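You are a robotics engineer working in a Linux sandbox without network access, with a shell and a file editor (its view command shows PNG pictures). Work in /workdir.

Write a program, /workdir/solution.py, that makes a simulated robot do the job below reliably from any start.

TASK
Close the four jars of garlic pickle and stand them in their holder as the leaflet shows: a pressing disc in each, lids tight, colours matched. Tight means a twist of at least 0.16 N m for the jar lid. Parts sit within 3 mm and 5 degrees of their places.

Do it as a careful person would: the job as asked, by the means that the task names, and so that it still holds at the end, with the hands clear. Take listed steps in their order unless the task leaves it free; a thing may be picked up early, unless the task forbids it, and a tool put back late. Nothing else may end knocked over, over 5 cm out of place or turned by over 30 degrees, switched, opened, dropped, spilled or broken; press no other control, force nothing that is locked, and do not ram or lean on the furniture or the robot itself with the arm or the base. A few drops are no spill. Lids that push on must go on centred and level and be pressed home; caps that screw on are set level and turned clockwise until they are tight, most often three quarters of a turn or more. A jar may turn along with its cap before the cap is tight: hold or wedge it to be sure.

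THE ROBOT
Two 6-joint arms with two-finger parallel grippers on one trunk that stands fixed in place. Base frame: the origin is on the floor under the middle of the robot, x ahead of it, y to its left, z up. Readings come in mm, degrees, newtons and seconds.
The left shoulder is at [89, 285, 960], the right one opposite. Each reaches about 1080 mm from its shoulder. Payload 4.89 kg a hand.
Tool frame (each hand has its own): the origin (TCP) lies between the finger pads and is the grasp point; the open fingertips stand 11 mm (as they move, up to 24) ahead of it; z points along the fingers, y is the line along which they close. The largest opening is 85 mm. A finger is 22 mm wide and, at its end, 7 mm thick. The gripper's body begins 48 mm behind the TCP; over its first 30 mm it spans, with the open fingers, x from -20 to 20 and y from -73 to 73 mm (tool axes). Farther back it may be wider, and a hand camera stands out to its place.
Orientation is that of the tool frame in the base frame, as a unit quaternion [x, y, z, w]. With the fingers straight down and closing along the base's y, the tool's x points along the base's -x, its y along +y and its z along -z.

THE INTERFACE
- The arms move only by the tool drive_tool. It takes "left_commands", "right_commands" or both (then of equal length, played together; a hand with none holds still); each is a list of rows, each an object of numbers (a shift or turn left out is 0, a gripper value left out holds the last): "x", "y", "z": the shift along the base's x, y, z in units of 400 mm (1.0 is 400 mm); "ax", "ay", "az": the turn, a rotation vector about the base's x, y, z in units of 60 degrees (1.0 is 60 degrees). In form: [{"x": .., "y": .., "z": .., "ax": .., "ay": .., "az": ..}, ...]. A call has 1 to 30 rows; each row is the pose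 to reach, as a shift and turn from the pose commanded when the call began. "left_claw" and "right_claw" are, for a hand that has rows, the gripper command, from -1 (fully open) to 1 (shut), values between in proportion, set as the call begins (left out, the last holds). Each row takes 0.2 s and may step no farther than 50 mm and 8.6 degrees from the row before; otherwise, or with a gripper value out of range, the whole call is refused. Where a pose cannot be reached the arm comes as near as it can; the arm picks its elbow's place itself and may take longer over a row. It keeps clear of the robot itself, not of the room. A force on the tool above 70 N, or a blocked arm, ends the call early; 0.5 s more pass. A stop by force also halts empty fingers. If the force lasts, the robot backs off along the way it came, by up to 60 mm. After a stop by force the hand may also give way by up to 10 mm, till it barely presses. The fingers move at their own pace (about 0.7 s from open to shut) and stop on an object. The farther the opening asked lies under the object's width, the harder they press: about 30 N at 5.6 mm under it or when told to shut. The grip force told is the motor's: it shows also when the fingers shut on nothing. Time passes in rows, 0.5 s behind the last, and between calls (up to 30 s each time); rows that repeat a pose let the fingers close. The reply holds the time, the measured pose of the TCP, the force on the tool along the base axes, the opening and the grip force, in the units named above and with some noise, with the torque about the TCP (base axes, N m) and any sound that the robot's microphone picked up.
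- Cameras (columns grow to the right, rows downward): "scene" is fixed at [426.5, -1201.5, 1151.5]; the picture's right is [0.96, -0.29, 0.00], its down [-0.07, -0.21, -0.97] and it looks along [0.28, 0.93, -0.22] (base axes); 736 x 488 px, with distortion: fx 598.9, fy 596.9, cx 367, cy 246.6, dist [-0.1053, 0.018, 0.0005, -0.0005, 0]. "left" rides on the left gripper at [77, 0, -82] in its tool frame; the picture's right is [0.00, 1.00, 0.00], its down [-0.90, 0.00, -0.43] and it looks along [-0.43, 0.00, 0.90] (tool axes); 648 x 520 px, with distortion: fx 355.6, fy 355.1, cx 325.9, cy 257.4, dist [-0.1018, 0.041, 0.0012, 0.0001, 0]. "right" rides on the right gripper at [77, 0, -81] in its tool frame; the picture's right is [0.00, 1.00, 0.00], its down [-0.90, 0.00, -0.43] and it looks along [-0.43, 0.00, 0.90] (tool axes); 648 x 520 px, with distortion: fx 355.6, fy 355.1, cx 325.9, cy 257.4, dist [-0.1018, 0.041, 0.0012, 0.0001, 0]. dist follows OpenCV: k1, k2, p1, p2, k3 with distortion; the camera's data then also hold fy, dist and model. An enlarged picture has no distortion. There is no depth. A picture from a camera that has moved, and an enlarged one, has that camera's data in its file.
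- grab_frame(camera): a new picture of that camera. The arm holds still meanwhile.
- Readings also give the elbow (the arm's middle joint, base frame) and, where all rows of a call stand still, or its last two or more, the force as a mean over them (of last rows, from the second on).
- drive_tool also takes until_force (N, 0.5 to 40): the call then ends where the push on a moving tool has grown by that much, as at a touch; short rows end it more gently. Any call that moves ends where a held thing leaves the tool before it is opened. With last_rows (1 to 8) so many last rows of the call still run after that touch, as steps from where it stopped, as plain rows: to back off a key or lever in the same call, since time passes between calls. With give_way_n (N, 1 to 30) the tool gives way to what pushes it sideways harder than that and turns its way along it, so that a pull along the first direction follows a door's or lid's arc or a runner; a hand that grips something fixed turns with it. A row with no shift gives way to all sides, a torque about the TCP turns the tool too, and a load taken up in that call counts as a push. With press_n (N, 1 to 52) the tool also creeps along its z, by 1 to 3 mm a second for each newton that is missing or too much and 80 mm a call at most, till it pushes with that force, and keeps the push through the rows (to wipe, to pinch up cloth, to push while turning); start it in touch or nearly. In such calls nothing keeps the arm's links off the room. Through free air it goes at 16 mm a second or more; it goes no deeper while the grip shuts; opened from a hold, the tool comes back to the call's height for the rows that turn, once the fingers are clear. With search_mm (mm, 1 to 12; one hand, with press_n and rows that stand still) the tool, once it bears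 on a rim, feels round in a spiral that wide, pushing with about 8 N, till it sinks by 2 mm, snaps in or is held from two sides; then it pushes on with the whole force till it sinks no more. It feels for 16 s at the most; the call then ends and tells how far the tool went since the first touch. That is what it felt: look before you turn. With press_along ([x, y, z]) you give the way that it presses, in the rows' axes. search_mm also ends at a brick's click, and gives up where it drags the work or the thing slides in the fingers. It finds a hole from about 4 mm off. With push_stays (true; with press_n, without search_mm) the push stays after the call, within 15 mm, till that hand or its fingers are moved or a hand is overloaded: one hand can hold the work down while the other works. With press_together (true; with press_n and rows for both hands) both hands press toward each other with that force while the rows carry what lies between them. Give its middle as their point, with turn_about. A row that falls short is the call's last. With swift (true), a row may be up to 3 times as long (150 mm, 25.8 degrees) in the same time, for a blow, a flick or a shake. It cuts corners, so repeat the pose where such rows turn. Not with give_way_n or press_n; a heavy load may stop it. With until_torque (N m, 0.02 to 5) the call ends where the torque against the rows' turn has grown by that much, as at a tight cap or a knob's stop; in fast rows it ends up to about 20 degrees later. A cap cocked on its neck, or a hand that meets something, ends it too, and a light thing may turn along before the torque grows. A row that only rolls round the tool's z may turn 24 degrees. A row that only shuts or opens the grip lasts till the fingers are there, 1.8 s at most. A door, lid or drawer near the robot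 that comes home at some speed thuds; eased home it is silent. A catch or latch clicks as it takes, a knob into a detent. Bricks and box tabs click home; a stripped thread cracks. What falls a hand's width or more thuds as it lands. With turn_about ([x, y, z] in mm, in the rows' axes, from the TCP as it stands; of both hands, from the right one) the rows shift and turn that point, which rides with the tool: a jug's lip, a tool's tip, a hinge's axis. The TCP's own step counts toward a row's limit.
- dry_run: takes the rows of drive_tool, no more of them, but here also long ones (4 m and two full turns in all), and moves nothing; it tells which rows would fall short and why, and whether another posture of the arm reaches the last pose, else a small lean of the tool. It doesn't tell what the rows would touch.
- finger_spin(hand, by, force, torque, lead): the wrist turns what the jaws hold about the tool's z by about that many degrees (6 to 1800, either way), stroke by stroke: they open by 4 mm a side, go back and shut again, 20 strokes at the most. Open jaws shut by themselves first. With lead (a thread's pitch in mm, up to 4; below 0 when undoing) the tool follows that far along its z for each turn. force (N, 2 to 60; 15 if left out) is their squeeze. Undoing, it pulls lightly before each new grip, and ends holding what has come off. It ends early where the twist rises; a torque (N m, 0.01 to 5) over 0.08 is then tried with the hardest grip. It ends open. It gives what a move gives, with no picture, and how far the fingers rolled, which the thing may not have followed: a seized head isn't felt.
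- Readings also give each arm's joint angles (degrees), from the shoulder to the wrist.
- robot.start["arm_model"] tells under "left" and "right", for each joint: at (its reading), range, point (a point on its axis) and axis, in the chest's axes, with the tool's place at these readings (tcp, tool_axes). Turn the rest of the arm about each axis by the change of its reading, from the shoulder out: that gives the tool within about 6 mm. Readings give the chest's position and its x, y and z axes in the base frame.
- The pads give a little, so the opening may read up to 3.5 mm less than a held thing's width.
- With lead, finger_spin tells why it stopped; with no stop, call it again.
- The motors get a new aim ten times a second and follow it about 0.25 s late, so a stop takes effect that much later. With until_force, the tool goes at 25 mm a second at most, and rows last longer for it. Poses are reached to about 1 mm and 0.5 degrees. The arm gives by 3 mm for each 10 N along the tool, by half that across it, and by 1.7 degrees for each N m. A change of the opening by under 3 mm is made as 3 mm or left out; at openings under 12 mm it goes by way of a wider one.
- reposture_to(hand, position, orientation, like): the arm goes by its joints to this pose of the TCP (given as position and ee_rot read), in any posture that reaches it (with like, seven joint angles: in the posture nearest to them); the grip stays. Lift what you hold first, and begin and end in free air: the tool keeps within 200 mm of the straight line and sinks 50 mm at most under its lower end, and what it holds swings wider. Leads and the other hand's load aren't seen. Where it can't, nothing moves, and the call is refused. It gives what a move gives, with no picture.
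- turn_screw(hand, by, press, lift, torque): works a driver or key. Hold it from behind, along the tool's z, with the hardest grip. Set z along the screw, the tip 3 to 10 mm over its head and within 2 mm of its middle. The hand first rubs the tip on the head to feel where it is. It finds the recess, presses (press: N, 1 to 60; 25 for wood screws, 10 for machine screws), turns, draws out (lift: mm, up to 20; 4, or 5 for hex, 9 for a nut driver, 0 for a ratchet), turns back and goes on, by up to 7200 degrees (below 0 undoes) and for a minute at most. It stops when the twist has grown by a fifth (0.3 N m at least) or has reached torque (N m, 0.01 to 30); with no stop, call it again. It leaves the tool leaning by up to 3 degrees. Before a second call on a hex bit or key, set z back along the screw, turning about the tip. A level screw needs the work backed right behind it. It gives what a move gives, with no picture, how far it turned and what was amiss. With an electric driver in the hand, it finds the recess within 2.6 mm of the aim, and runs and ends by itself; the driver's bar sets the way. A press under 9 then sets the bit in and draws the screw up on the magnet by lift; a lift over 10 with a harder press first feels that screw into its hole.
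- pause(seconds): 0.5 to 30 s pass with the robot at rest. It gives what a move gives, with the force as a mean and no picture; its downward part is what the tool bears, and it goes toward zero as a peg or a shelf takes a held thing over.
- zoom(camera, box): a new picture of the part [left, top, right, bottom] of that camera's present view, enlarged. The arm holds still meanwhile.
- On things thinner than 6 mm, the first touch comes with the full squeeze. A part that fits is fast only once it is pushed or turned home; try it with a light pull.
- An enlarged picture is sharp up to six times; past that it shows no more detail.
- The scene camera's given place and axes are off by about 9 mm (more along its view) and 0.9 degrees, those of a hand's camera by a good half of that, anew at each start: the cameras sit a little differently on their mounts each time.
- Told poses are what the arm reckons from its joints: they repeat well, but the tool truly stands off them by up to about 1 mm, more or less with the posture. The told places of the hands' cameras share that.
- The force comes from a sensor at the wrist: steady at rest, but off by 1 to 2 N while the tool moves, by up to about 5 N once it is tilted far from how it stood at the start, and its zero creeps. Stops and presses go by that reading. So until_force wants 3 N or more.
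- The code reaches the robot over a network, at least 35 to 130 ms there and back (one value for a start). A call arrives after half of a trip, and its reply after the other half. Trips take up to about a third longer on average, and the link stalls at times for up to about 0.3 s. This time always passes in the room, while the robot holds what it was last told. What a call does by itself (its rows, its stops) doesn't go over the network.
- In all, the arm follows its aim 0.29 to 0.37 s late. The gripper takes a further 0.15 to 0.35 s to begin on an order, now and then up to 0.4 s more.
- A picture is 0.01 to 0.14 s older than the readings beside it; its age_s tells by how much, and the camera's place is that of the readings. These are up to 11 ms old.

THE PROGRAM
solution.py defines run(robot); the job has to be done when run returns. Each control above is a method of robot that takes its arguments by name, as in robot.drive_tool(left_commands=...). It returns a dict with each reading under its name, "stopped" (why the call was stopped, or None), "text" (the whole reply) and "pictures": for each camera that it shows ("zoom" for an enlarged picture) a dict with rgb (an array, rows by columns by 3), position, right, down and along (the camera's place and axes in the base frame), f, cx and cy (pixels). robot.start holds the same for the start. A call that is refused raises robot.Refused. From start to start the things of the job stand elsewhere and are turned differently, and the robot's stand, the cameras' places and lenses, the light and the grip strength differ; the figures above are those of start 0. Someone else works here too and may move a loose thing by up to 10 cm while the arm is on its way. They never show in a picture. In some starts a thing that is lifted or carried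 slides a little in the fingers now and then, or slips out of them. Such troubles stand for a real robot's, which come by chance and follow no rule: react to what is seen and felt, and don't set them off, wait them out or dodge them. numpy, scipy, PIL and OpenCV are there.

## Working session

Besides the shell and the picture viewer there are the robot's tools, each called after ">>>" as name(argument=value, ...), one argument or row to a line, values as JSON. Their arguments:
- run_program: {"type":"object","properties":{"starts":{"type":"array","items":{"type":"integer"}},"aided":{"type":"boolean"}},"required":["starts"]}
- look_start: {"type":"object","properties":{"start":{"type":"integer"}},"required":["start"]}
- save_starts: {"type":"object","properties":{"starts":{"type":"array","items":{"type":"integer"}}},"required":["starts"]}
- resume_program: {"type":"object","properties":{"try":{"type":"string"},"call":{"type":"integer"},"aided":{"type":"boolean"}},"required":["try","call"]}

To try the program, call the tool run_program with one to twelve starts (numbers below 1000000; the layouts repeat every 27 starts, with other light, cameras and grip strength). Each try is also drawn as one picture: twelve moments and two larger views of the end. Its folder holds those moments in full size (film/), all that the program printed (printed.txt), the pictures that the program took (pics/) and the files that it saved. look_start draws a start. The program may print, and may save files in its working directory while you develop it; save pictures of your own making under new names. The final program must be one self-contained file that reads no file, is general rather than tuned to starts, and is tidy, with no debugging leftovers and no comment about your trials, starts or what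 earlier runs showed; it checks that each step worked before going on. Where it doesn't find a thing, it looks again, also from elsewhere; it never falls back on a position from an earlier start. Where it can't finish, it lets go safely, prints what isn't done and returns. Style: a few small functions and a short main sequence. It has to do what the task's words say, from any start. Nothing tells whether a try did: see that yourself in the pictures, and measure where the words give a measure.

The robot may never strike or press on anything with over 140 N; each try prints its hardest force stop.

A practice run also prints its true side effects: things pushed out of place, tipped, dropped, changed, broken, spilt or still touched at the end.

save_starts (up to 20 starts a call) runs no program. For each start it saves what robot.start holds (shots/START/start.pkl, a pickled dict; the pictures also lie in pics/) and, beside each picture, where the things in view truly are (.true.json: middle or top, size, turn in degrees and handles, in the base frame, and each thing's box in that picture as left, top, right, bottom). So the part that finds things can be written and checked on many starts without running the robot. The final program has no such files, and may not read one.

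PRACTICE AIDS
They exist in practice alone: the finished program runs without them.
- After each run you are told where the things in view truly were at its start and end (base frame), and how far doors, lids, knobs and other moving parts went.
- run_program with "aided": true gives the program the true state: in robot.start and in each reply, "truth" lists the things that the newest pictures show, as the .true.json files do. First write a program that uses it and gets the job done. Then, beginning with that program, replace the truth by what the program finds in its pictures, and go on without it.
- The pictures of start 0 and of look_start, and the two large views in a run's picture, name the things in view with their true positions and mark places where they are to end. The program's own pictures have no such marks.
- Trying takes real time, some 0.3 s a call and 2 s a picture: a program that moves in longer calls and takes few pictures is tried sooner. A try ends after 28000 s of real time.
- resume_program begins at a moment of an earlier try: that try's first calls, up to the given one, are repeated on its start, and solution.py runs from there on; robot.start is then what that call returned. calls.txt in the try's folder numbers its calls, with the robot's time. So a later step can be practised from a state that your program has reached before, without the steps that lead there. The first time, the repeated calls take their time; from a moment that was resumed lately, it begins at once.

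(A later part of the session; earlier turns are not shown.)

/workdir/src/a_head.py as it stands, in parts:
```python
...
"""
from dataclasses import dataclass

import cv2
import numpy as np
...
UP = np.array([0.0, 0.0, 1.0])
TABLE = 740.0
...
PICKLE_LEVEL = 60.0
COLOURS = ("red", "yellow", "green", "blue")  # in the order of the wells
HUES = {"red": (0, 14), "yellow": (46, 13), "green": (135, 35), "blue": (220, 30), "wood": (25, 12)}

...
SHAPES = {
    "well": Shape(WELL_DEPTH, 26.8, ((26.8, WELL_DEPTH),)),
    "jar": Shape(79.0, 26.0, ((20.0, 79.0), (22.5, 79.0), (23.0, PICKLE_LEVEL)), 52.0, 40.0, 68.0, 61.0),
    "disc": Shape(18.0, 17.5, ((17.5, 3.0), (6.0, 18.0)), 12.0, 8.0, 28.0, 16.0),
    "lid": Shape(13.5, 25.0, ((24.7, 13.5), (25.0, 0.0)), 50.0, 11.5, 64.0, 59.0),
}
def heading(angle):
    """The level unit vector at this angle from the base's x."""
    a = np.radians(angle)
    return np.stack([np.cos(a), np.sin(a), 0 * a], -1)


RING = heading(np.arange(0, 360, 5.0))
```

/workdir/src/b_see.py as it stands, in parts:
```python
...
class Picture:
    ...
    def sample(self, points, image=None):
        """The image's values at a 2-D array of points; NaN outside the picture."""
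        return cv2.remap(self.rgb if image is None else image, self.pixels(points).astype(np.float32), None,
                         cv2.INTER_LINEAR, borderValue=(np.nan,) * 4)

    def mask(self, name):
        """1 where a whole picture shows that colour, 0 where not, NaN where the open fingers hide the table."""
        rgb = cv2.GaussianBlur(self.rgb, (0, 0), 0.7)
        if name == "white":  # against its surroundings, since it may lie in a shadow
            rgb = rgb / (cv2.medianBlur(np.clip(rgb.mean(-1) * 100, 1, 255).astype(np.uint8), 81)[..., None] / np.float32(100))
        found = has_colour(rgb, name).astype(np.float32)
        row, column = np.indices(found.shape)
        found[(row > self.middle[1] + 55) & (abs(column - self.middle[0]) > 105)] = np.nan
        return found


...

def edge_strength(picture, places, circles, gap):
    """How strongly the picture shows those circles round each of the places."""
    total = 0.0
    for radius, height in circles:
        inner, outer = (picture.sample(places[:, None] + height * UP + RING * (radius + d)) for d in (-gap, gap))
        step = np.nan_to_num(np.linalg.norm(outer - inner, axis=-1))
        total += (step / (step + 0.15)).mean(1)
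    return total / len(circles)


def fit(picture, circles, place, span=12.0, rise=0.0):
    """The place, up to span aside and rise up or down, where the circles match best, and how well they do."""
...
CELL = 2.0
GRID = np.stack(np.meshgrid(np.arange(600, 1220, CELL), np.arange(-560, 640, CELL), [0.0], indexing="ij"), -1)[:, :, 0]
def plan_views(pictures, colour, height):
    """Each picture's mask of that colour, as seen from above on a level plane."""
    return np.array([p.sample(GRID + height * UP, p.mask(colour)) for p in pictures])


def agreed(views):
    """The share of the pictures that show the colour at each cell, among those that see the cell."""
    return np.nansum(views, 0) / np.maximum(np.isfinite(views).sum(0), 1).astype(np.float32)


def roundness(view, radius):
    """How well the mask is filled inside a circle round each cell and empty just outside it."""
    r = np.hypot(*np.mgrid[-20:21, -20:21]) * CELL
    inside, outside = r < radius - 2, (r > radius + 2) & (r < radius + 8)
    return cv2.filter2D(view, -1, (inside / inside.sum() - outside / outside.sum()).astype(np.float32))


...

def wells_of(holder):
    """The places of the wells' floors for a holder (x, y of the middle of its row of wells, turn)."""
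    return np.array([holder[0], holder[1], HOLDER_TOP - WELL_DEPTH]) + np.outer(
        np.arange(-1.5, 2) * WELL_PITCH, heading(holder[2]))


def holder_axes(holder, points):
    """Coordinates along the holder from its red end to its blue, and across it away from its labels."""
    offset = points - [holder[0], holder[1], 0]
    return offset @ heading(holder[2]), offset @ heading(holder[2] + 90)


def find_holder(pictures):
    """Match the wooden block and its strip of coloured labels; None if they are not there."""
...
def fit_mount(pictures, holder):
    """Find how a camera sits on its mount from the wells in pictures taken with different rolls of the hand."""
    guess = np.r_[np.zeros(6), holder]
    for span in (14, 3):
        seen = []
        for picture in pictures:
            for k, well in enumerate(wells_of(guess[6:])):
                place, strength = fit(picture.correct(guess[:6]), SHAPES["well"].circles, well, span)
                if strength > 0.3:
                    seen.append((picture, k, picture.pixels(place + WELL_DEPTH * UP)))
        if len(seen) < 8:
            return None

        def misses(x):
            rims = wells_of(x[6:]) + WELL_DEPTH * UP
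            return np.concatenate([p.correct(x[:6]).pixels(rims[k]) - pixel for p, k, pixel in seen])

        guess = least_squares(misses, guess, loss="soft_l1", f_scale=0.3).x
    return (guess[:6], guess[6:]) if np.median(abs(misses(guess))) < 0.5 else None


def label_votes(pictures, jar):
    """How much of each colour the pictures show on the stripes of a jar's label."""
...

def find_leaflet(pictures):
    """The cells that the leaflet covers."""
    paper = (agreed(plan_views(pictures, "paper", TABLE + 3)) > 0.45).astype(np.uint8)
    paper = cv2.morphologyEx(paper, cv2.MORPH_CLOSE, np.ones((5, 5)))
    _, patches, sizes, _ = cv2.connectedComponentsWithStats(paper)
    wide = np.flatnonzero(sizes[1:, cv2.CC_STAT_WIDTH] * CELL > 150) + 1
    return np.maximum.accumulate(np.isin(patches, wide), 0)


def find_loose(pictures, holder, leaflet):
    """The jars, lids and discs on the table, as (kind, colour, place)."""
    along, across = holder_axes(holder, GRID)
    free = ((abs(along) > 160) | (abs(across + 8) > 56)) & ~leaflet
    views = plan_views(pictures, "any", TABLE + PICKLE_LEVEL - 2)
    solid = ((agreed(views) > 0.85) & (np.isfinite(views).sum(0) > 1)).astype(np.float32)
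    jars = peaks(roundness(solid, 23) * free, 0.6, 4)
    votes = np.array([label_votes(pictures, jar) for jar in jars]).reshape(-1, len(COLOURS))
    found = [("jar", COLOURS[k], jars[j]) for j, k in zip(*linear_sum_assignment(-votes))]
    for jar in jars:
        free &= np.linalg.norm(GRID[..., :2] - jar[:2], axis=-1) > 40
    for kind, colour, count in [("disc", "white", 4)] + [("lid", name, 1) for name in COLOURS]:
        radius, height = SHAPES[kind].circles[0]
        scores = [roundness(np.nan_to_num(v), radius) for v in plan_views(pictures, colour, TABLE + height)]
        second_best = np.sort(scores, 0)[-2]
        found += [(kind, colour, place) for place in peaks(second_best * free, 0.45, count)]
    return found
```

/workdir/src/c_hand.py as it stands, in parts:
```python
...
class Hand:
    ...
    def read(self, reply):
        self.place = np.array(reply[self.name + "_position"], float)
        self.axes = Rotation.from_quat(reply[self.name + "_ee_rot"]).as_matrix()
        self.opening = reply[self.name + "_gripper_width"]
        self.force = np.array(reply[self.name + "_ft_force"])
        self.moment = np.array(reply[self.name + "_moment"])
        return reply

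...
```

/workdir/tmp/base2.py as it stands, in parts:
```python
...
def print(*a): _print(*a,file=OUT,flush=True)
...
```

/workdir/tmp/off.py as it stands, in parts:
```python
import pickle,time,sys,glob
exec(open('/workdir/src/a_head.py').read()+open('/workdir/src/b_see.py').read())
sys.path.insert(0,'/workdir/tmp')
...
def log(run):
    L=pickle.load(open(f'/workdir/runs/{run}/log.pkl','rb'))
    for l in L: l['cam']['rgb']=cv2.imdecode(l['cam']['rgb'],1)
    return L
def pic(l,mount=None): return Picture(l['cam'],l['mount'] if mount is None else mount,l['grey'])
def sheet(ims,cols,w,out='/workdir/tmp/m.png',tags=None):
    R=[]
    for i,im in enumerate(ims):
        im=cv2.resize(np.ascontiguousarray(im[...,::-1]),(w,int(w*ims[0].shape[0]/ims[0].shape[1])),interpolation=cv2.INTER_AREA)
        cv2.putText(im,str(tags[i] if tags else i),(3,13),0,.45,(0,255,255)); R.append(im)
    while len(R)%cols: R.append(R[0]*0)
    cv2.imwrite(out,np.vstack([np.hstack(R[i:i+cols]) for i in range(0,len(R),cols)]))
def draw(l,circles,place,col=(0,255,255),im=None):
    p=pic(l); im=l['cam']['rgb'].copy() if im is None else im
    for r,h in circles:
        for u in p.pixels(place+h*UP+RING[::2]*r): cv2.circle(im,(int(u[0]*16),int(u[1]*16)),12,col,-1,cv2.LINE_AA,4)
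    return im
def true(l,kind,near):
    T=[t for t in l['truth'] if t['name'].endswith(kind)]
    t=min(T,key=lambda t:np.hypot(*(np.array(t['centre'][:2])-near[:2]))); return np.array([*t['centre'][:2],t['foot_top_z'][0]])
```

View /workdir/tmp/m.png

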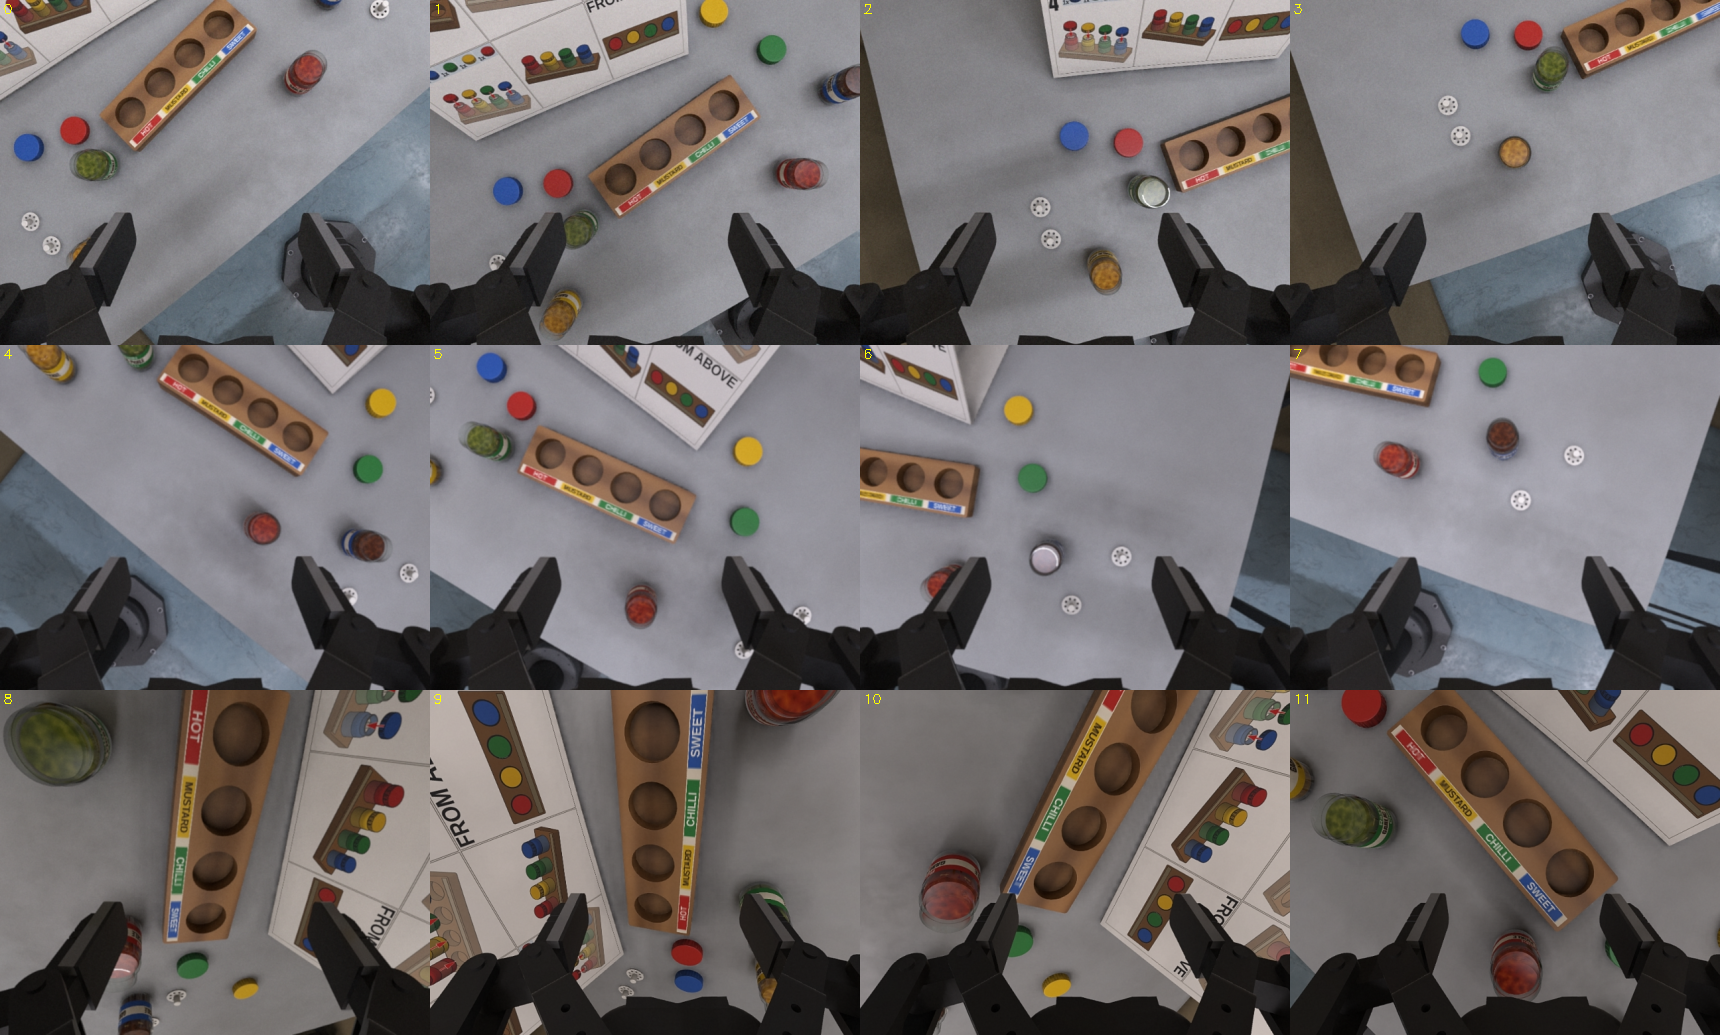

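```bash
cd /workdir; python3 - <<'EOF'
exec(open('/workdir/tmp/off.py').read())
B=log('016_start0')
h=np.array([906,44.4,-94])
for i in (1,2,3,9,10,11):
    p=pic(B[i],np.zeros(6)); print(i,[(np.round((f[0]-w)[:2],1).tolist(),round(f[1],2)) for w in wells_of(h) for f in [fit(p,SHAPES['well'].circles,w,14)]])
print(find_holder([pic(B[8])]))
A=log('016_start6')+log('016_start22')
J=[l for l in A if l.get('kind')=='jar']
print([l['tag'] for l in J])
R=np.arange(17,28.1,.25); H=np.arange(30,86,1.)
M=np.zeros((len(H),len(R)))
for l in J:
    c=true(l,'jar',l['guess']); p=pic(l)
    for j,r in enumerate(R): M[:,j]+=edge_strength(p,c+np.outer(H,UP),[(r,0)],.4)
M/=len(J)
from scipy.ndimage import maximum_filter
for i,j in zip(*np.nonzero((M==maximum_filter(M,(5,5)))&(M>.3))): print(R[j],H[i],M[i,j].round(2))
sheet([draw(l,SHAPES['jar'].circles,true(l,'jar',l['guess'])) for l in J[:6]],3,600)
EOF
```

```text
1 [([0.4, 7.5], 0.76), ([-0.5, 5.9], 0.75), ([-1.3, 4.3], 0.74), ([-2.2, 2.8], 0.74)]
2 [([-1.2, -3.5], 0.71), ([-2.1, -5.3], 0.73), ([-3.0, -7.1], 0.75), ([11.1, 12.0], 0.23)]
3 [([4.9, -2.0], 0.6), ([5.1, -4.7], 0.61), ([3.8, -6.0], 0.71), ([3.2, -7.9], 0.73)]
9 [([-9.9, -11.1], 0.43), ([-9.8, -7.1], 0.44), ([-10.3, -0.7], 0.43), ([-10.9, 4.2], 0.44)]
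10 [([9.7, 3.6], 0.49), ([9.8, 4.2], 0.67), ([9.4, 8.2], 0.62), ([9.3, 11.2], 0.59)]
11 [([10.5, -13.6], 0.49), ([10.7, -9.3], 0.5), ([10.7, -5.0], 0.49), ([10.1, -1.3], 0.51)]
[900.  56. -94.]
['look', 'held', 'held', 'look', 'look', 'look', 'held', 'held', 'look', 'look', 'held', 'held', 'look']
25.75 44.0 0.52
27.25 46.0 0.52
25.0 55.0 0.56
26.75 57.0 0.52
21.0 61.0 0.52
24.5 62.0 0.56
22.75 69.0 0.58
20.0 71.0 0.5
23.0 75.0 0.54
20.25 79.0 0.54
```

View /workdir/tmp/m.png

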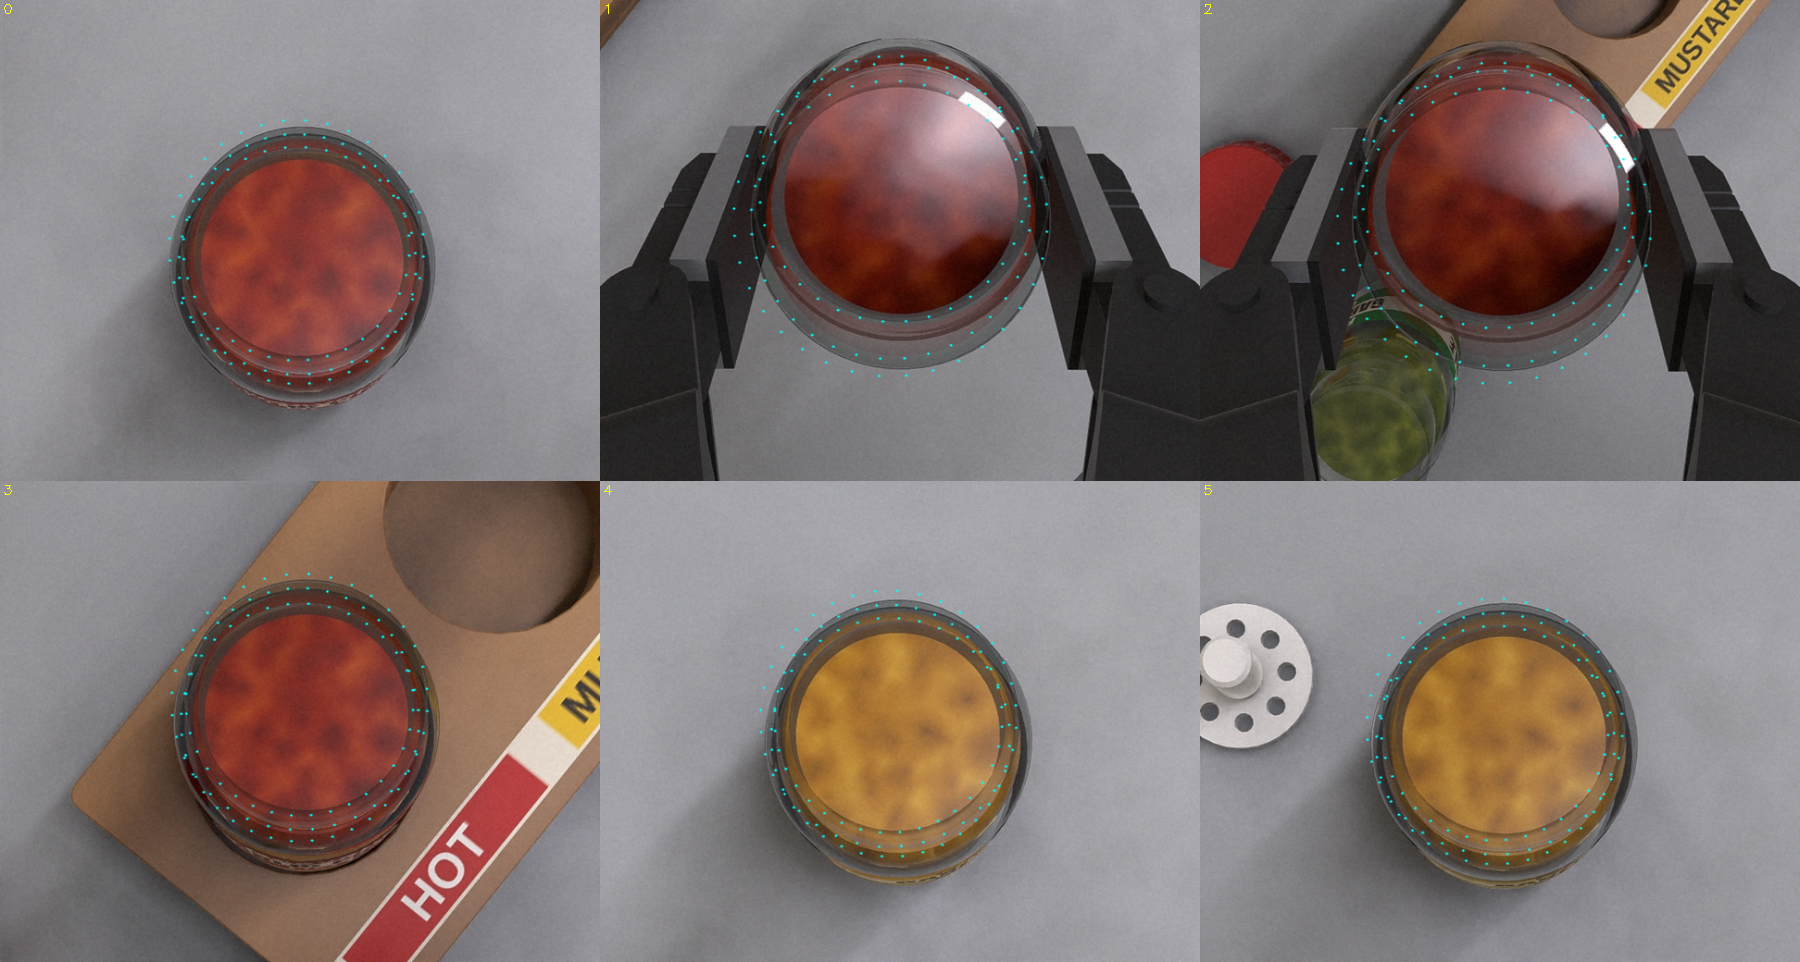

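```bash
cd /workdir; python3 - <<'EOF'
exec(open('/workdir/tmp/off.py').read())
A=log('016_start6')+log('016_start22')
J=[l for l in A if l.get('kind')=='jar']
C=[]
for l in J:
    c=true(l,'jar',l['guess']); p=pic(l)
    b=max((f[1],r,tuple(f[0]-c)) for r in np.arange(19,21.6,.2) for f in [fit(p,[(r,60)],c,3)])
    print(l['tag'],np.round(b[0],2),round(b[1],1),np.array(b[2])); C.append(c+b[2])
R=np.arange(18,28.1,.1); H=np.arange(30,86,.5)
M=np.zeros((len(H),len(R)))
for l,c in zip(J,C):
    p=pic(l)
    for j,r in enumerate(R): M[:,j]+=edge_strength(p,c+np.outer(H,UP),[(r,0)],.25)
M/=len(J)
from scipy.ndimage import maximum_filter
for i,j in zip(*np.nonzero((M==maximum_filter(M,(7,9)))&(M>.35))): print(R[j].round(1),H[i],M[i,j].round(2))
EOF
```

```text
look 0.69 21.2 [-1.6 -0.5  0. ]
held 0.77 21.4 [-1.2 -1.3  0. ]
held 0.73 21.4 [-1.2 -1.9  0. ]
look 0.64 20.0 [-0.6 -1.5  0. ]
look 0.74 21.0 [-2.1 -0.3  0. ]
look 0.73 21.0 [-1.7 -1.1  0. ]
held 0.75 21.6 [-1.7 -1.9  0. ]
held 0.69 20.8 [-2.3 -0.6  0. ]
look 0.71 21.0 [-1.3  0.1  0. ]
look 0.69 20.0 [ 0. -1.  0.]
held 0.73 19.8 [-0.5  0.1  0. ]
held 0.77 20.2 [-1.3  0.8  0. ]
look 0.68 20.2 [-0.4 -1.   0. ]
26.3 30.5 0.4
26.3 40.0 0.48
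25.6 50.5 0.51
23.7 56.5 0.47
21.0 57.0 0.43
25.7 58.5 0.54
22.6 60.5 0.46
21.3 61.0 0.46
21.5 64.0 0.47
25.1 64.5 0.49
23.3 66.5 0.48
21.6 68.5 0.5
23.8 69.5 0.49
18.6 71.0 0.45
22.9 72.5 0.5
20.2 73.5 0.45
21.9 75.5 0.52
19.4 77.0 0.45
20.7 84.0 0.4
18.8 84.5 0.45
```

```bash
cd /workdir; python3 - <<'EOF'
exec(open('/workdir/tmp/off.py').read())
A=log('016_start6')+log('016_start22')
J=[l for l in A if l.get('kind')=='jar']
ims=[]
def sat(p,P):
    x=p.sample(P); return x.max(-1)-x.min(-1)
for l in J:
    c=true(l,'jar',l['guess']); p=pic(l)
    g=np.arange(-3,3.01,.15); pl=c+np.stack(np.meshgrid(g,g,[60]),-1).reshape(-1,3)
    b=max((s.max(),r,tuple(pl[s.argmax()]-c)) for r in np.arange(19,21.6,.1) for s in [np.sqrt(np.maximum(sat(p,pl[:,None]+RING*(r-.3))-sat(p,pl[:,None]+RING*(r+.3)),0)).mean(1)])
    print(l['tag'],np.round(b[0],2),round(b[1],1),np.array(b[2]),(p.place-c))
    an=heading(np.arange(0,360,.6)+l['angles'][0])
    im=p.sample(c+b[2]+an[None]*np.arange(30,15,-.1)[:,None,None])
    ims.append(np.clip(np.nan_to_num(im)*170,0,255).astype(np.uint8))
sheet([ims[i] for i in (0,1,3,4,6,8,9,10,12)],3,600)
EOF
```

```text
look 0.4 19.3 [ 0.3  -1.65 60.  ] [-26.6   24.62 274.63]
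held 0.39 20.1 [-2.1   0.15 60.  ] [ 17.   -20.18 172.13]
held 0.37 20.1 [-1.35 -0.3  60.  ] [ 17.81 -20.38 172.03]
look 0.4 19.6 [ 0.  -1.8 60. ] [-28.19  27.82 268.43]
look 0.46 19.3 [-0.3  -1.65 60.  ] [-28.5   23.49 273.93]
look 0.44 19.3 [ 0.15 -2.55 60.  ] [-26.59  25.02 274.24]
held 0.46 20.1 [-1.35 -0.15 60.  ] [ 17.81 -21.79 172.14]
held 0.43 20.0 [-1.5  0.6 60. ] [  7.24 -26.46 171.43]
look 0.43 19.5 [-0.45 -1.8  60.  ] [-16.47  33.76 268.02]
look 0.42 19.8 [ 0.  -1.2 60. ] [-23.59  42.87 275.22]
held 0.51 20.2 [-0.45  0.3  60.  ] [  8.11 -11.92 173.52]
held 0.56 20.2 [-1.2  0.6 60. ] [ 10.42  -9.38 173.22]
look 0.45 19.7 [ 0.15 -1.5  60.  ] [-39.38  38.82 269.82]
```

View /workdir/tmp/m.png

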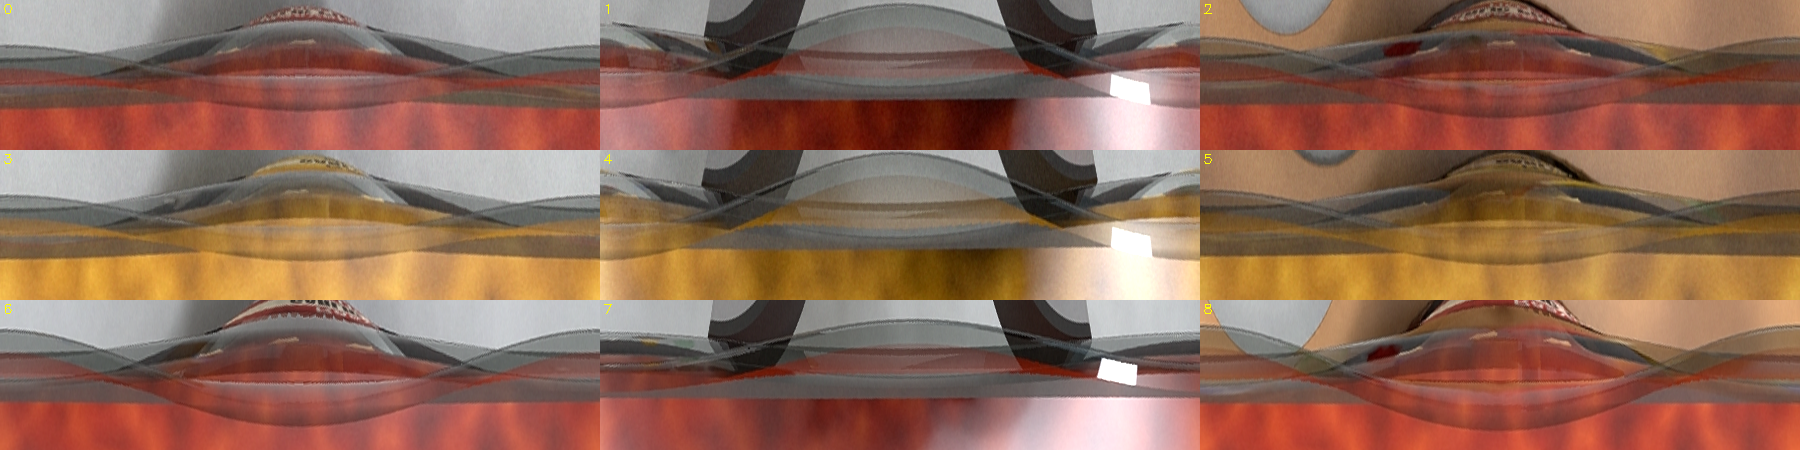

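```bash
cd /workdir; python3 - <<'EOF'
exec(open('/workdir/tmp/off.py').read())
A=log('016_start6')+log('016_start22')
J=[l for l in A if l.get('kind')=='jar']
def sat(p,P):
    x=p.sample(P); return x.max(-1)-x.min(-1)
C=[]
for l in J:
    c=true(l,'jar',l['guess']); p=pic(l)
    g=np.arange(-3,3.01,.1); pl=c+np.stack(np.meshgrid(g,g,[66]),-1).reshape(-1,3)
    b=max((s.max(),r,tuple(pl[s.argmax()]-c)) for r in np.arange(18.6,19.4,.1) for s in [np.sqrt(np.maximum(sat(p,pl[:,None]+RING*(r-.25))-sat(p,pl[:,None]+RING*(r+.25)),0)).mean(1)])
    C.append(c+b[2]-66*UP)
R=np.arange(18,28.1,.1); H=np.arange(30,86,.5)
M=np.zeros((len(H),len(R)))
for l,c in zip(J,C):
    p=pic(l)
    for j,r in enumerate(R): M[:,j]+=edge_strength(p,c+np.outer(H,UP),[(r,0)],.25)
M/=len(J)
from scipy.ndimage import maximum_filter
print([(R[j].round(1).item(),H[i].item(),M[i,j].round(2).item()) for i,j in zip(*np.nonzero((M==maximum_filter(M,(7,9)))&(M>.42)))])
for cs in ([(19,66)],[(19,66),(19,79)],[(19,66),(19,79),(21.5,79),(25.8,57)]):
    print(cs); print(np.array([[*(f[0]-c)[:2],f[1]] for l,c in zip(J,C) for f in [fit(pic(l),cs,c+[3.3,-2.4,0])]]).T)
print(np.array([c-true(l,'jar',c) for l,c in zip(J,C)]).T)
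EOF
```

```text
[(26.1, 37.5, 0.45), (26.3, 47.0, 0.56), (26.0, 49.0, 0.57), (25.5, 54.0, 0.51), (24.1, 55.5, 0.54), (23.9, 58.0, 0.53), (26.0, 58.5, 0.59), (25.2, 62.0, 0.59), (21.9, 64.0, 0.55), (19.0, 66.0, 0.64), (22.8, 69.5, 0.5), (21.6, 70.0, 0.5), (22.2, 71.5, 0.51), (19.4, 74.5, 0.51), (21.7, 78.5, 0.58), (19.2, 79.5, 0.59), (19.8, 84.5, 0.5)]
[(19, 66)]
[[ 0.   -0.1  -0.2   0.1  -0.2  -0.3  -0.1   0.   -0.    0.2   0.1   0.    0.  ]
 [-0.1   0.1   0.1  -0.1   0.2   0.2   0.1   0.2  -0.2  -0.5   0.    0.1   0.  ]
 [ 0.64  0.74  0.72  0.6   0.71  0.68  0.74  0.68  0.68  0.66  0.73  0.77  0.68]]
[(19, 66), (19, 79)]
[[ 0.1  -0.1  -0.2   0.1  -0.2  -0.2   3.9   0.    0.1   0.1  -0.1  -0.2   0.2 ]
 [-0.    0.2   0.1   0.    0.2   0.2  -4.6   0.2  -0.1  -0.4   0.2   0.1  -0.1 ]
 [ 0.61  0.69  0.68  0.58  0.68  0.65  0.69  0.66  0.63  0.65  0.74  0.76  0.64]]
[(19, 66), (19, 79), (21.5, 79), (25.8, 57)]
[[ 0.    0.    0.    0.   -0.4  -0.4  -0.1   0.   -0.1   0.2  -0.2  -0.2   0.1 ]
 [-0.1  -0.    0.   -0.2   0.1   0.1   0.1   0.2  -0.1  -0.4   0.2   0.2  -0.3 ]
 [ 0.66  0.67  0.63  0.62  0.7   0.68  0.67  0.63  0.66  0.7   0.72  0.73  0.67]]
[[-0.7 -1.1 -0.3 -0.8 -1.1 -0.6 -0.4 -1.1 -1.  -0.6 -0.1 -0.6 -1. ]
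 [-0.7 -1.  -1.3 -1.  -1.  -1.7 -1.3 -0.8 -0.7  0.  -0.4  0.1 -0.4]
 [ 0.   0.   0.   0.   0.   0.   0.   0.   0.   0.   0.   0.   0. ]]
```

```bash
cd /workdir; python3 - <<'EOF'
s=open('src/a_head.py').read()
s=s.replace('((20.0, 79.0), (22.5, 79.0), (23.0, PICKLE_LEVEL))','((19.0, 66.0), (19.2, 79.0), (21.7, 79.0), (26.0, 58.5))')
open('src/a_head.py','w').write(s)
s=open('src/b_see.py').read()
a=s.index('def roundness'); b=s.index('def wells_of')
s=s[:a]+'''def roundness(pictures, colour, radius, height):
    """How well the pictures agree on a round patch of that colour at each cell. Glare or a jar may spoil one."""
    r = np.hypot(*np.mgrid[-17:18, -17:18]) * CELL
    inside, outside = r < radius - 2, (r > radius + 2) & (r < radius + 8)
    kernel = inside / inside.sum() - 0.7 * outside / outside.sum()
    views = plan_views(pictures, colour, TABLE + height)
    seen = np.array([cv2.erode(np.isfinite(view).astype(np.uint8), inside.astype(np.uint8)) for view in views]) > 0
    scores = np.array([cv2.filter2D(np.nan_to_num(view), -1, kernel) for view in views])
    count = seen.sum(0)
    worst = np.where(seen, scores, 1).min(0) * (count > 2)
    return ((scores * seen).sum(0) - worst) / np.maximum(count - (count > 2), 2)


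'''+s[b:]
a=s.index('def find_loose')
s=s[:a]+'''def find_loose(pictures, holder, leaflet):
    """The jars, lids and discs on the table, as (kind, colour, place)."""
    along, across = holder_axes(holder, GRID)
    free = ((abs(along) > 160) | (abs(across + 8) > 56)) & ~leaflet
    kinds = [("jar", "any", 22, 62), ("disc", "white", 17.5, 3)] + [("lid", name, 25, 12) for name in COLOURS]
    scores = np.array([roundness(pictures, *kind[1:]) for kind in kinds]) * free
    found = []
    while scores.max() > 0.45:
        k, *cell = np.unravel_index(scores.argmax(), scores.shape)
        found.append([*kinds[k][:2], GRID[tuple(cell)] + TABLE * UP])
        found[-1].append(round(float(scores.max()), 2))  # DBG
        distance = np.linalg.norm(GRID - GRID[tuple(cell)], axis=-1)
        scores *= [distance > kinds[k][2] + kind[2] - 2 for kind in kinds]
        if sum(thing[:2] == found[-1][:2] for thing in found) == (1 if kinds[k][0] == "lid" else 4):
            scores[k] = 0
    jars = [thing for thing in found if thing[0] == "jar"]
    votes = np.reshape([label_votes(pictures, jar[2]) for jar in jars], (-1, len(COLOURS)))
    for j, k in zip(*linear_sum_assignment(-votes)):
        jars[j][1] = COLOURS[k]
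        jars[j].append(round(votes[j, k], 2))  # DBG
    return found
'''
s=s.replace('for span in (14, 3):','for span in (22, 8, 3):')
open('src/b_see.py','w').write(s)
EOF
cat > tmp/t2.py <<'EOF'
exec(open('/workdir/tmp/off.py').read())
def check(L,i,holder,verbose=True):
    P=[pic(l) for l in L[i] ] if isinstance(i,slice) else [pic(L[k]) for k in i]
    T={}
    for l in (L[i] if isinstance(i,slice) else [L[k] for k in i]):
        for t in l['truth'] or []: T[(t['name'],*t['centre'])]=t
    lf=find_leaflet(P); F=find_loose(P,holder,lf); out=[]
    for k,c,p,*s in F:
        e=min([np.hypot(*(p[:2]-t['centre'][:2])) for t in T.values() if t['name'].endswith(k)],default=99)
        out.append(f"{k[0]}{c[0]}:{'/'.join(map(str,s))}"+(f" !!{e:.0f}@{p[:2]}" if e>5 else ''))
    print(len(F),' '.join(out)); return P,lf
if __name__=='__main__':
    B=log('016_start0'); print(fit_mount([pic(B[i]) for i in (9,10,11)],np.array([900,56,-94.])), fit_mount([pic(B[i]) for i in (1,2,3)],np.array([906,44,-94.])))
    A=log('016_start6'); h=np.array([897.8,57.5,-84.5])
    P,lf=check(A,[4,5,6,7,12,13,14,15],h)
    for e in (29,42,50,58): check(A,slice(e-7,e+1),h)
    A=log('016_start22'); h=np.array([861,62,-93])
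    P2,lf2=check(A,[4,5,6,7,12,13,14,15],h)
    for e in (28,36,44): check(A,slice(e-7,e+1),h)
    ims=[]
    for P,lf in ((P,lf),(P2,lf2)):
        im=np.nan_to_num(np.nanmedian([p.sample(GRID+745*UP) for p in P],0))*140; im[...,2]+=lf*80
        ims.append(np.clip(im,0,255).astype(np.uint8)[::-1,::-1])
    sheet(ims,2,600)
EOF
python3 tmp/t2.py 2>&1 | grep -v -i warn
```

```text
  im=np.nan_to_num(np.nanmedian([p.sample(GRID+745*UP) for p in P],0))*140; im[...,2]+=lf*80
(array([ -7.59,   4.27, -11.86,  -0.2 ,  -0.72,  -0.64]), array([905.77,  44.44, -93.82])) (array([-1.95,  4.2 ,  8.71,  0.07,  0.56, -0.24]), array([905.92,  44.41, -94.11]))
12 lg:0.96 lr:0.94 ly:0.91 lb:0.9 jy:0.84/1.0 jr:0.8/0.98 jg:0.8/1.0 dw:0.8 !!206@[898. 242.] dw:0.72 dw:0.71 dw:0.69 jb:0.55/0.76 !!11@[ 840. -240.]
12 lg:0.96 lr:0.94 lb:0.9 ly:0.9 jy:0.84/1.0 jg:0.8/1.0 dw:0.71 !!206@[896. 242.] dw:0.7 dw:0.7 dw:0.68 jb:0.51/0.74 !!12@[ 842. -240.] jr:0.49/0.5 !!117@[960. 310.]
11 lg:0.97 lr:0.94 lb:0.9 ly:0.9 jg:0.8/1.0 dw:0.73 !!208@[898. 240.] dw:0.71 dw:0.69 dw:0.68 jb:0.55/0.74 !!11@[ 840. -240.] jr:0.49/0.47 !!117@[960. 310.]
11 lg:0.96 lr:0.94 lb:0.9 ly:0.9 jg:0.8/1.0 dw:0.71 !!208@[898. 240.] dw:0.7 dw:0.69 dw:0.66 jb:0.56/0.76 !!11@[ 840. -240.] jr:0.48/0.52 !!117@[960. 310.]
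11 lg:0.96 lr:0.94 lb:0.9 ly:0.89 jg:0.8/1.0 dw:0.72 !!208@[896. 240.] dw:0.71 dw:0.7 dw:0.68 jb:0.55/0.7 !!11@[ 840. -240.] jr:0.48/0.55 !!117@[960. 310.]
9 lg:0.96 lr:0.91 lb:0.9 jg:0.81/0.99 jr:0.77/1.0 dw:0.73 dw:0.69 ly:0.67 !!136@[830. 344.] dw:0.63 !!210@[926. 236.]
8 lb:0.9 ly:0.89 lr:0.89 dw:0.73 dw:0.72 dw:0.69 dw:0.66 jy:0.64/1.0 !!13@[820. 348.]
9 lg:0.96 lr:0.92 lb:0.9 jb:0.86/1.0 jg:0.81/0.98 dw:0.73 dw:0.72 !!218@[934. 230.] dw:0.71 ly:0.65 !!134@[832. 342.]
8 lr:0.92 lb:0.89 jg:0.81/0.99 dw:0.72 dw:0.72 !!216@[932. 232.] dw:0.71 ly:0.67 !!136@[830. 344.] dw:0.5 !!296@[1040.  166.]
```

View /workdir/tmp/m.png

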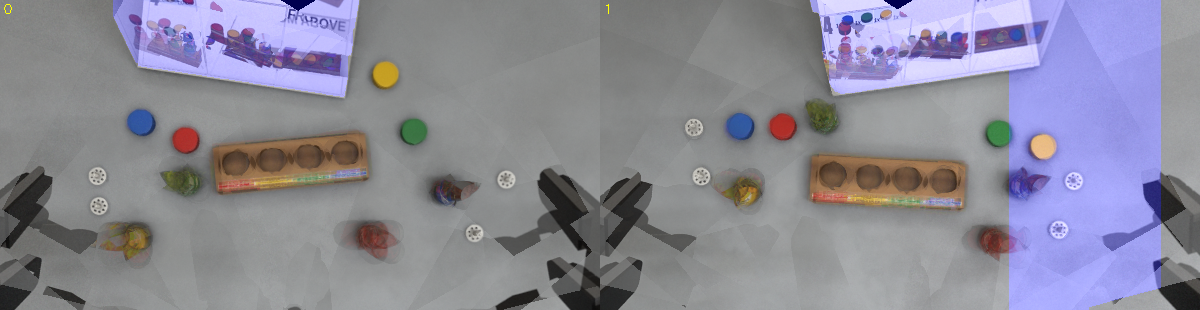

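```bash
cd /workdir; python3 - <<'EOF'
s=open('src/b_see.py').read()
a=s.index('    def mask(self'); b=s.index('def edge_strength')
s=s[:a]+'''    @cached_property
    def masks(self):
        """For each colour: 1 where a whole picture shows it, 0 where not, NaN where the open fingers are."""
        rgb = cv2.GaussianBlur(self.rgb, (0, 0), 0.7)
        masks = {name: has_colour(rgb, name) for name in HUES}
        light = rgb.mean(-1)
        table = np.where(masks["any"] | (light < 0.6), 1, light)
        relative = light * 100 / cv2.medianBlur(np.clip(table * 100, 1, 255).astype(np.uint8), 91)
        masks["white"] = ~masks["any"] & (relative > 1.16)
        masks["solid"] = masks["any"] | (abs(relative - 0.9) > 0.33)
        masks["light"] = light * ~masks["any"]
        row, column = np.indices(light.shape)
        hidden = (row > self.middle[1] + 55) & (abs(column - self.middle[0]) > 105)
        return {name: np.where(hidden, np.nan, mask).astype(np.float32) for name, mask in masks.items()}


def has_colour(rgb, name):
    hue, saturation, value = np.moveaxis(cv2.cvtColor(np.nan_to_num(rgb), cv2.COLOR_RGB2HSV), -1, 0)
    middle, spread = HUES[name]
    return (saturation > 0.22) & (value > 0.12) & (abs((hue - middle + 180) % 360 - 180) <= spread)


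'''+s[b:]
s=s.replace('p.mask(colour)','p.masks[colour]')
a=s.index('def find_leaflet'); b=s.index('def find_loose')
s=s[:a]+'''def find_leaflet(pictures):
    """The cells behind the leaflet's foot, which is a long step up in brightness."""
    light = agreed(plan_views(pictures, "light", TABLE + 2))
    before = np.roll(light, 6, 0)
    foot = (light > 1.15) & (light > 1.2 * before) & (before > 0.55)
    _, patches, sizes, _ = cv2.connectedComponentsWithStats(foot.astype(np.uint8))
    wide = np.flatnonzero(sizes[1:, cv2.CC_STAT_WIDTH] * CELL > 70) + 1
    return np.maximum.accumulate(np.isin(patches, wide), 0)


'''+s[b:]
s=s.replace('("jar", "any", 22, 62)','("jar", "solid", 24, 60)').replace('scores.max() > 0.45','scores.max() > 0.5')
open('src/b_see.py','w').write(s)
s=open('src/a_head.py').read()
s=s.replace('"wood": (25, 12)}','"wood": (25, 12),\n        "any": (0, 180)}').replace('from dataclasses import dataclass\n','from dataclasses import dataclass\nfrom functools import cached_property\n')
open('src/a_head.py','w').write(s)
EOF
python3 tmp/t2.py 2>&1 | grep -v -i "warn\|nanmedian"
```

```text
(array([ -7.59,   4.27, -11.86,  -0.2 ,  -0.72,  -0.64]), array([905.77,  44.44, -93.82])) (array([-1.95,  4.2 ,  8.71,  0.07,  0.56, -0.24]), array([905.92,  44.41, -94.11]))
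12 lg:0.96 lr:0.94 ly:0.91 lb:0.9 jy:0.88/1.0 jr:0.83/0.98 jg:0.77/0.94 !!6@[848. 260.] dw:0.66 dw:0.63 jb:0.63/1.0 dw:0.6 dw:0.58
10 lg:0.96 lr:0.94 lb:0.9 ly:0.9 jy:0.87/1.0 jg:0.77/0.98 !!6@[848. 260.] jb:0.63/1.0 dw:0.63 dw:0.58 dw:0.5 !!438@[1168.  -62.]
10 lg:0.97 lr:0.94 lb:0.9 ly:0.9 jg:0.79/1.0 jb:0.63/1.0 dw:0.63 dw:0.61 dw:0.61 dw:0.56
10 lg:0.96 lr:0.94 lb:0.9 ly:0.9 jg:0.79/1.0 jb:0.65/1.0 dw:0.64 dw:0.64 dw:0.59 dw:0.58
10 lg:0.96 lr:0.94 lb:0.9 ly:0.89 jg:0.78/1.0 dw:0.64 dw:0.63 jb:0.63/1.0 dw:0.61 dw:0.56
12 lg:0.96 lr:0.91 ly:0.9 lb:0.9 jb:0.82/1.0 jg:0.82/0.99 jr:0.8/1.0 jy:0.77/1.0 dw:0.68 dw:0.63 !!310@[1108.  178.] dw:0.63 dw:0.62
12 lg:0.96 lr:0.92 lb:0.9 ly:0.89 jg:0.82/0.95 jb:0.8/1.0 jy:0.8/1.0 dw:0.68 dw:0.64 dw:0.63 !!312@[1112.  178.] dw:0.63 jr:0.5/0.0 !!223@[1052.  -20.]
11 lg:0.96 lr:0.92 lb:0.9 ly:0.89 jg:0.82/0.98 jb:0.81/1.0 jy:0.8/1.0 dw:0.67 dw:0.64 !!312@[1108.  176.] dw:0.64 dw:0.62
11 lg:0.96 lr:0.92 lb:0.89 ly:0.89 jb:0.83/1.0 jg:0.81/0.95 jy:0.79/1.0 dw:0.67 dw:0.64 !!313@[1110.  176.] dw:0.64 dw:0.6
```

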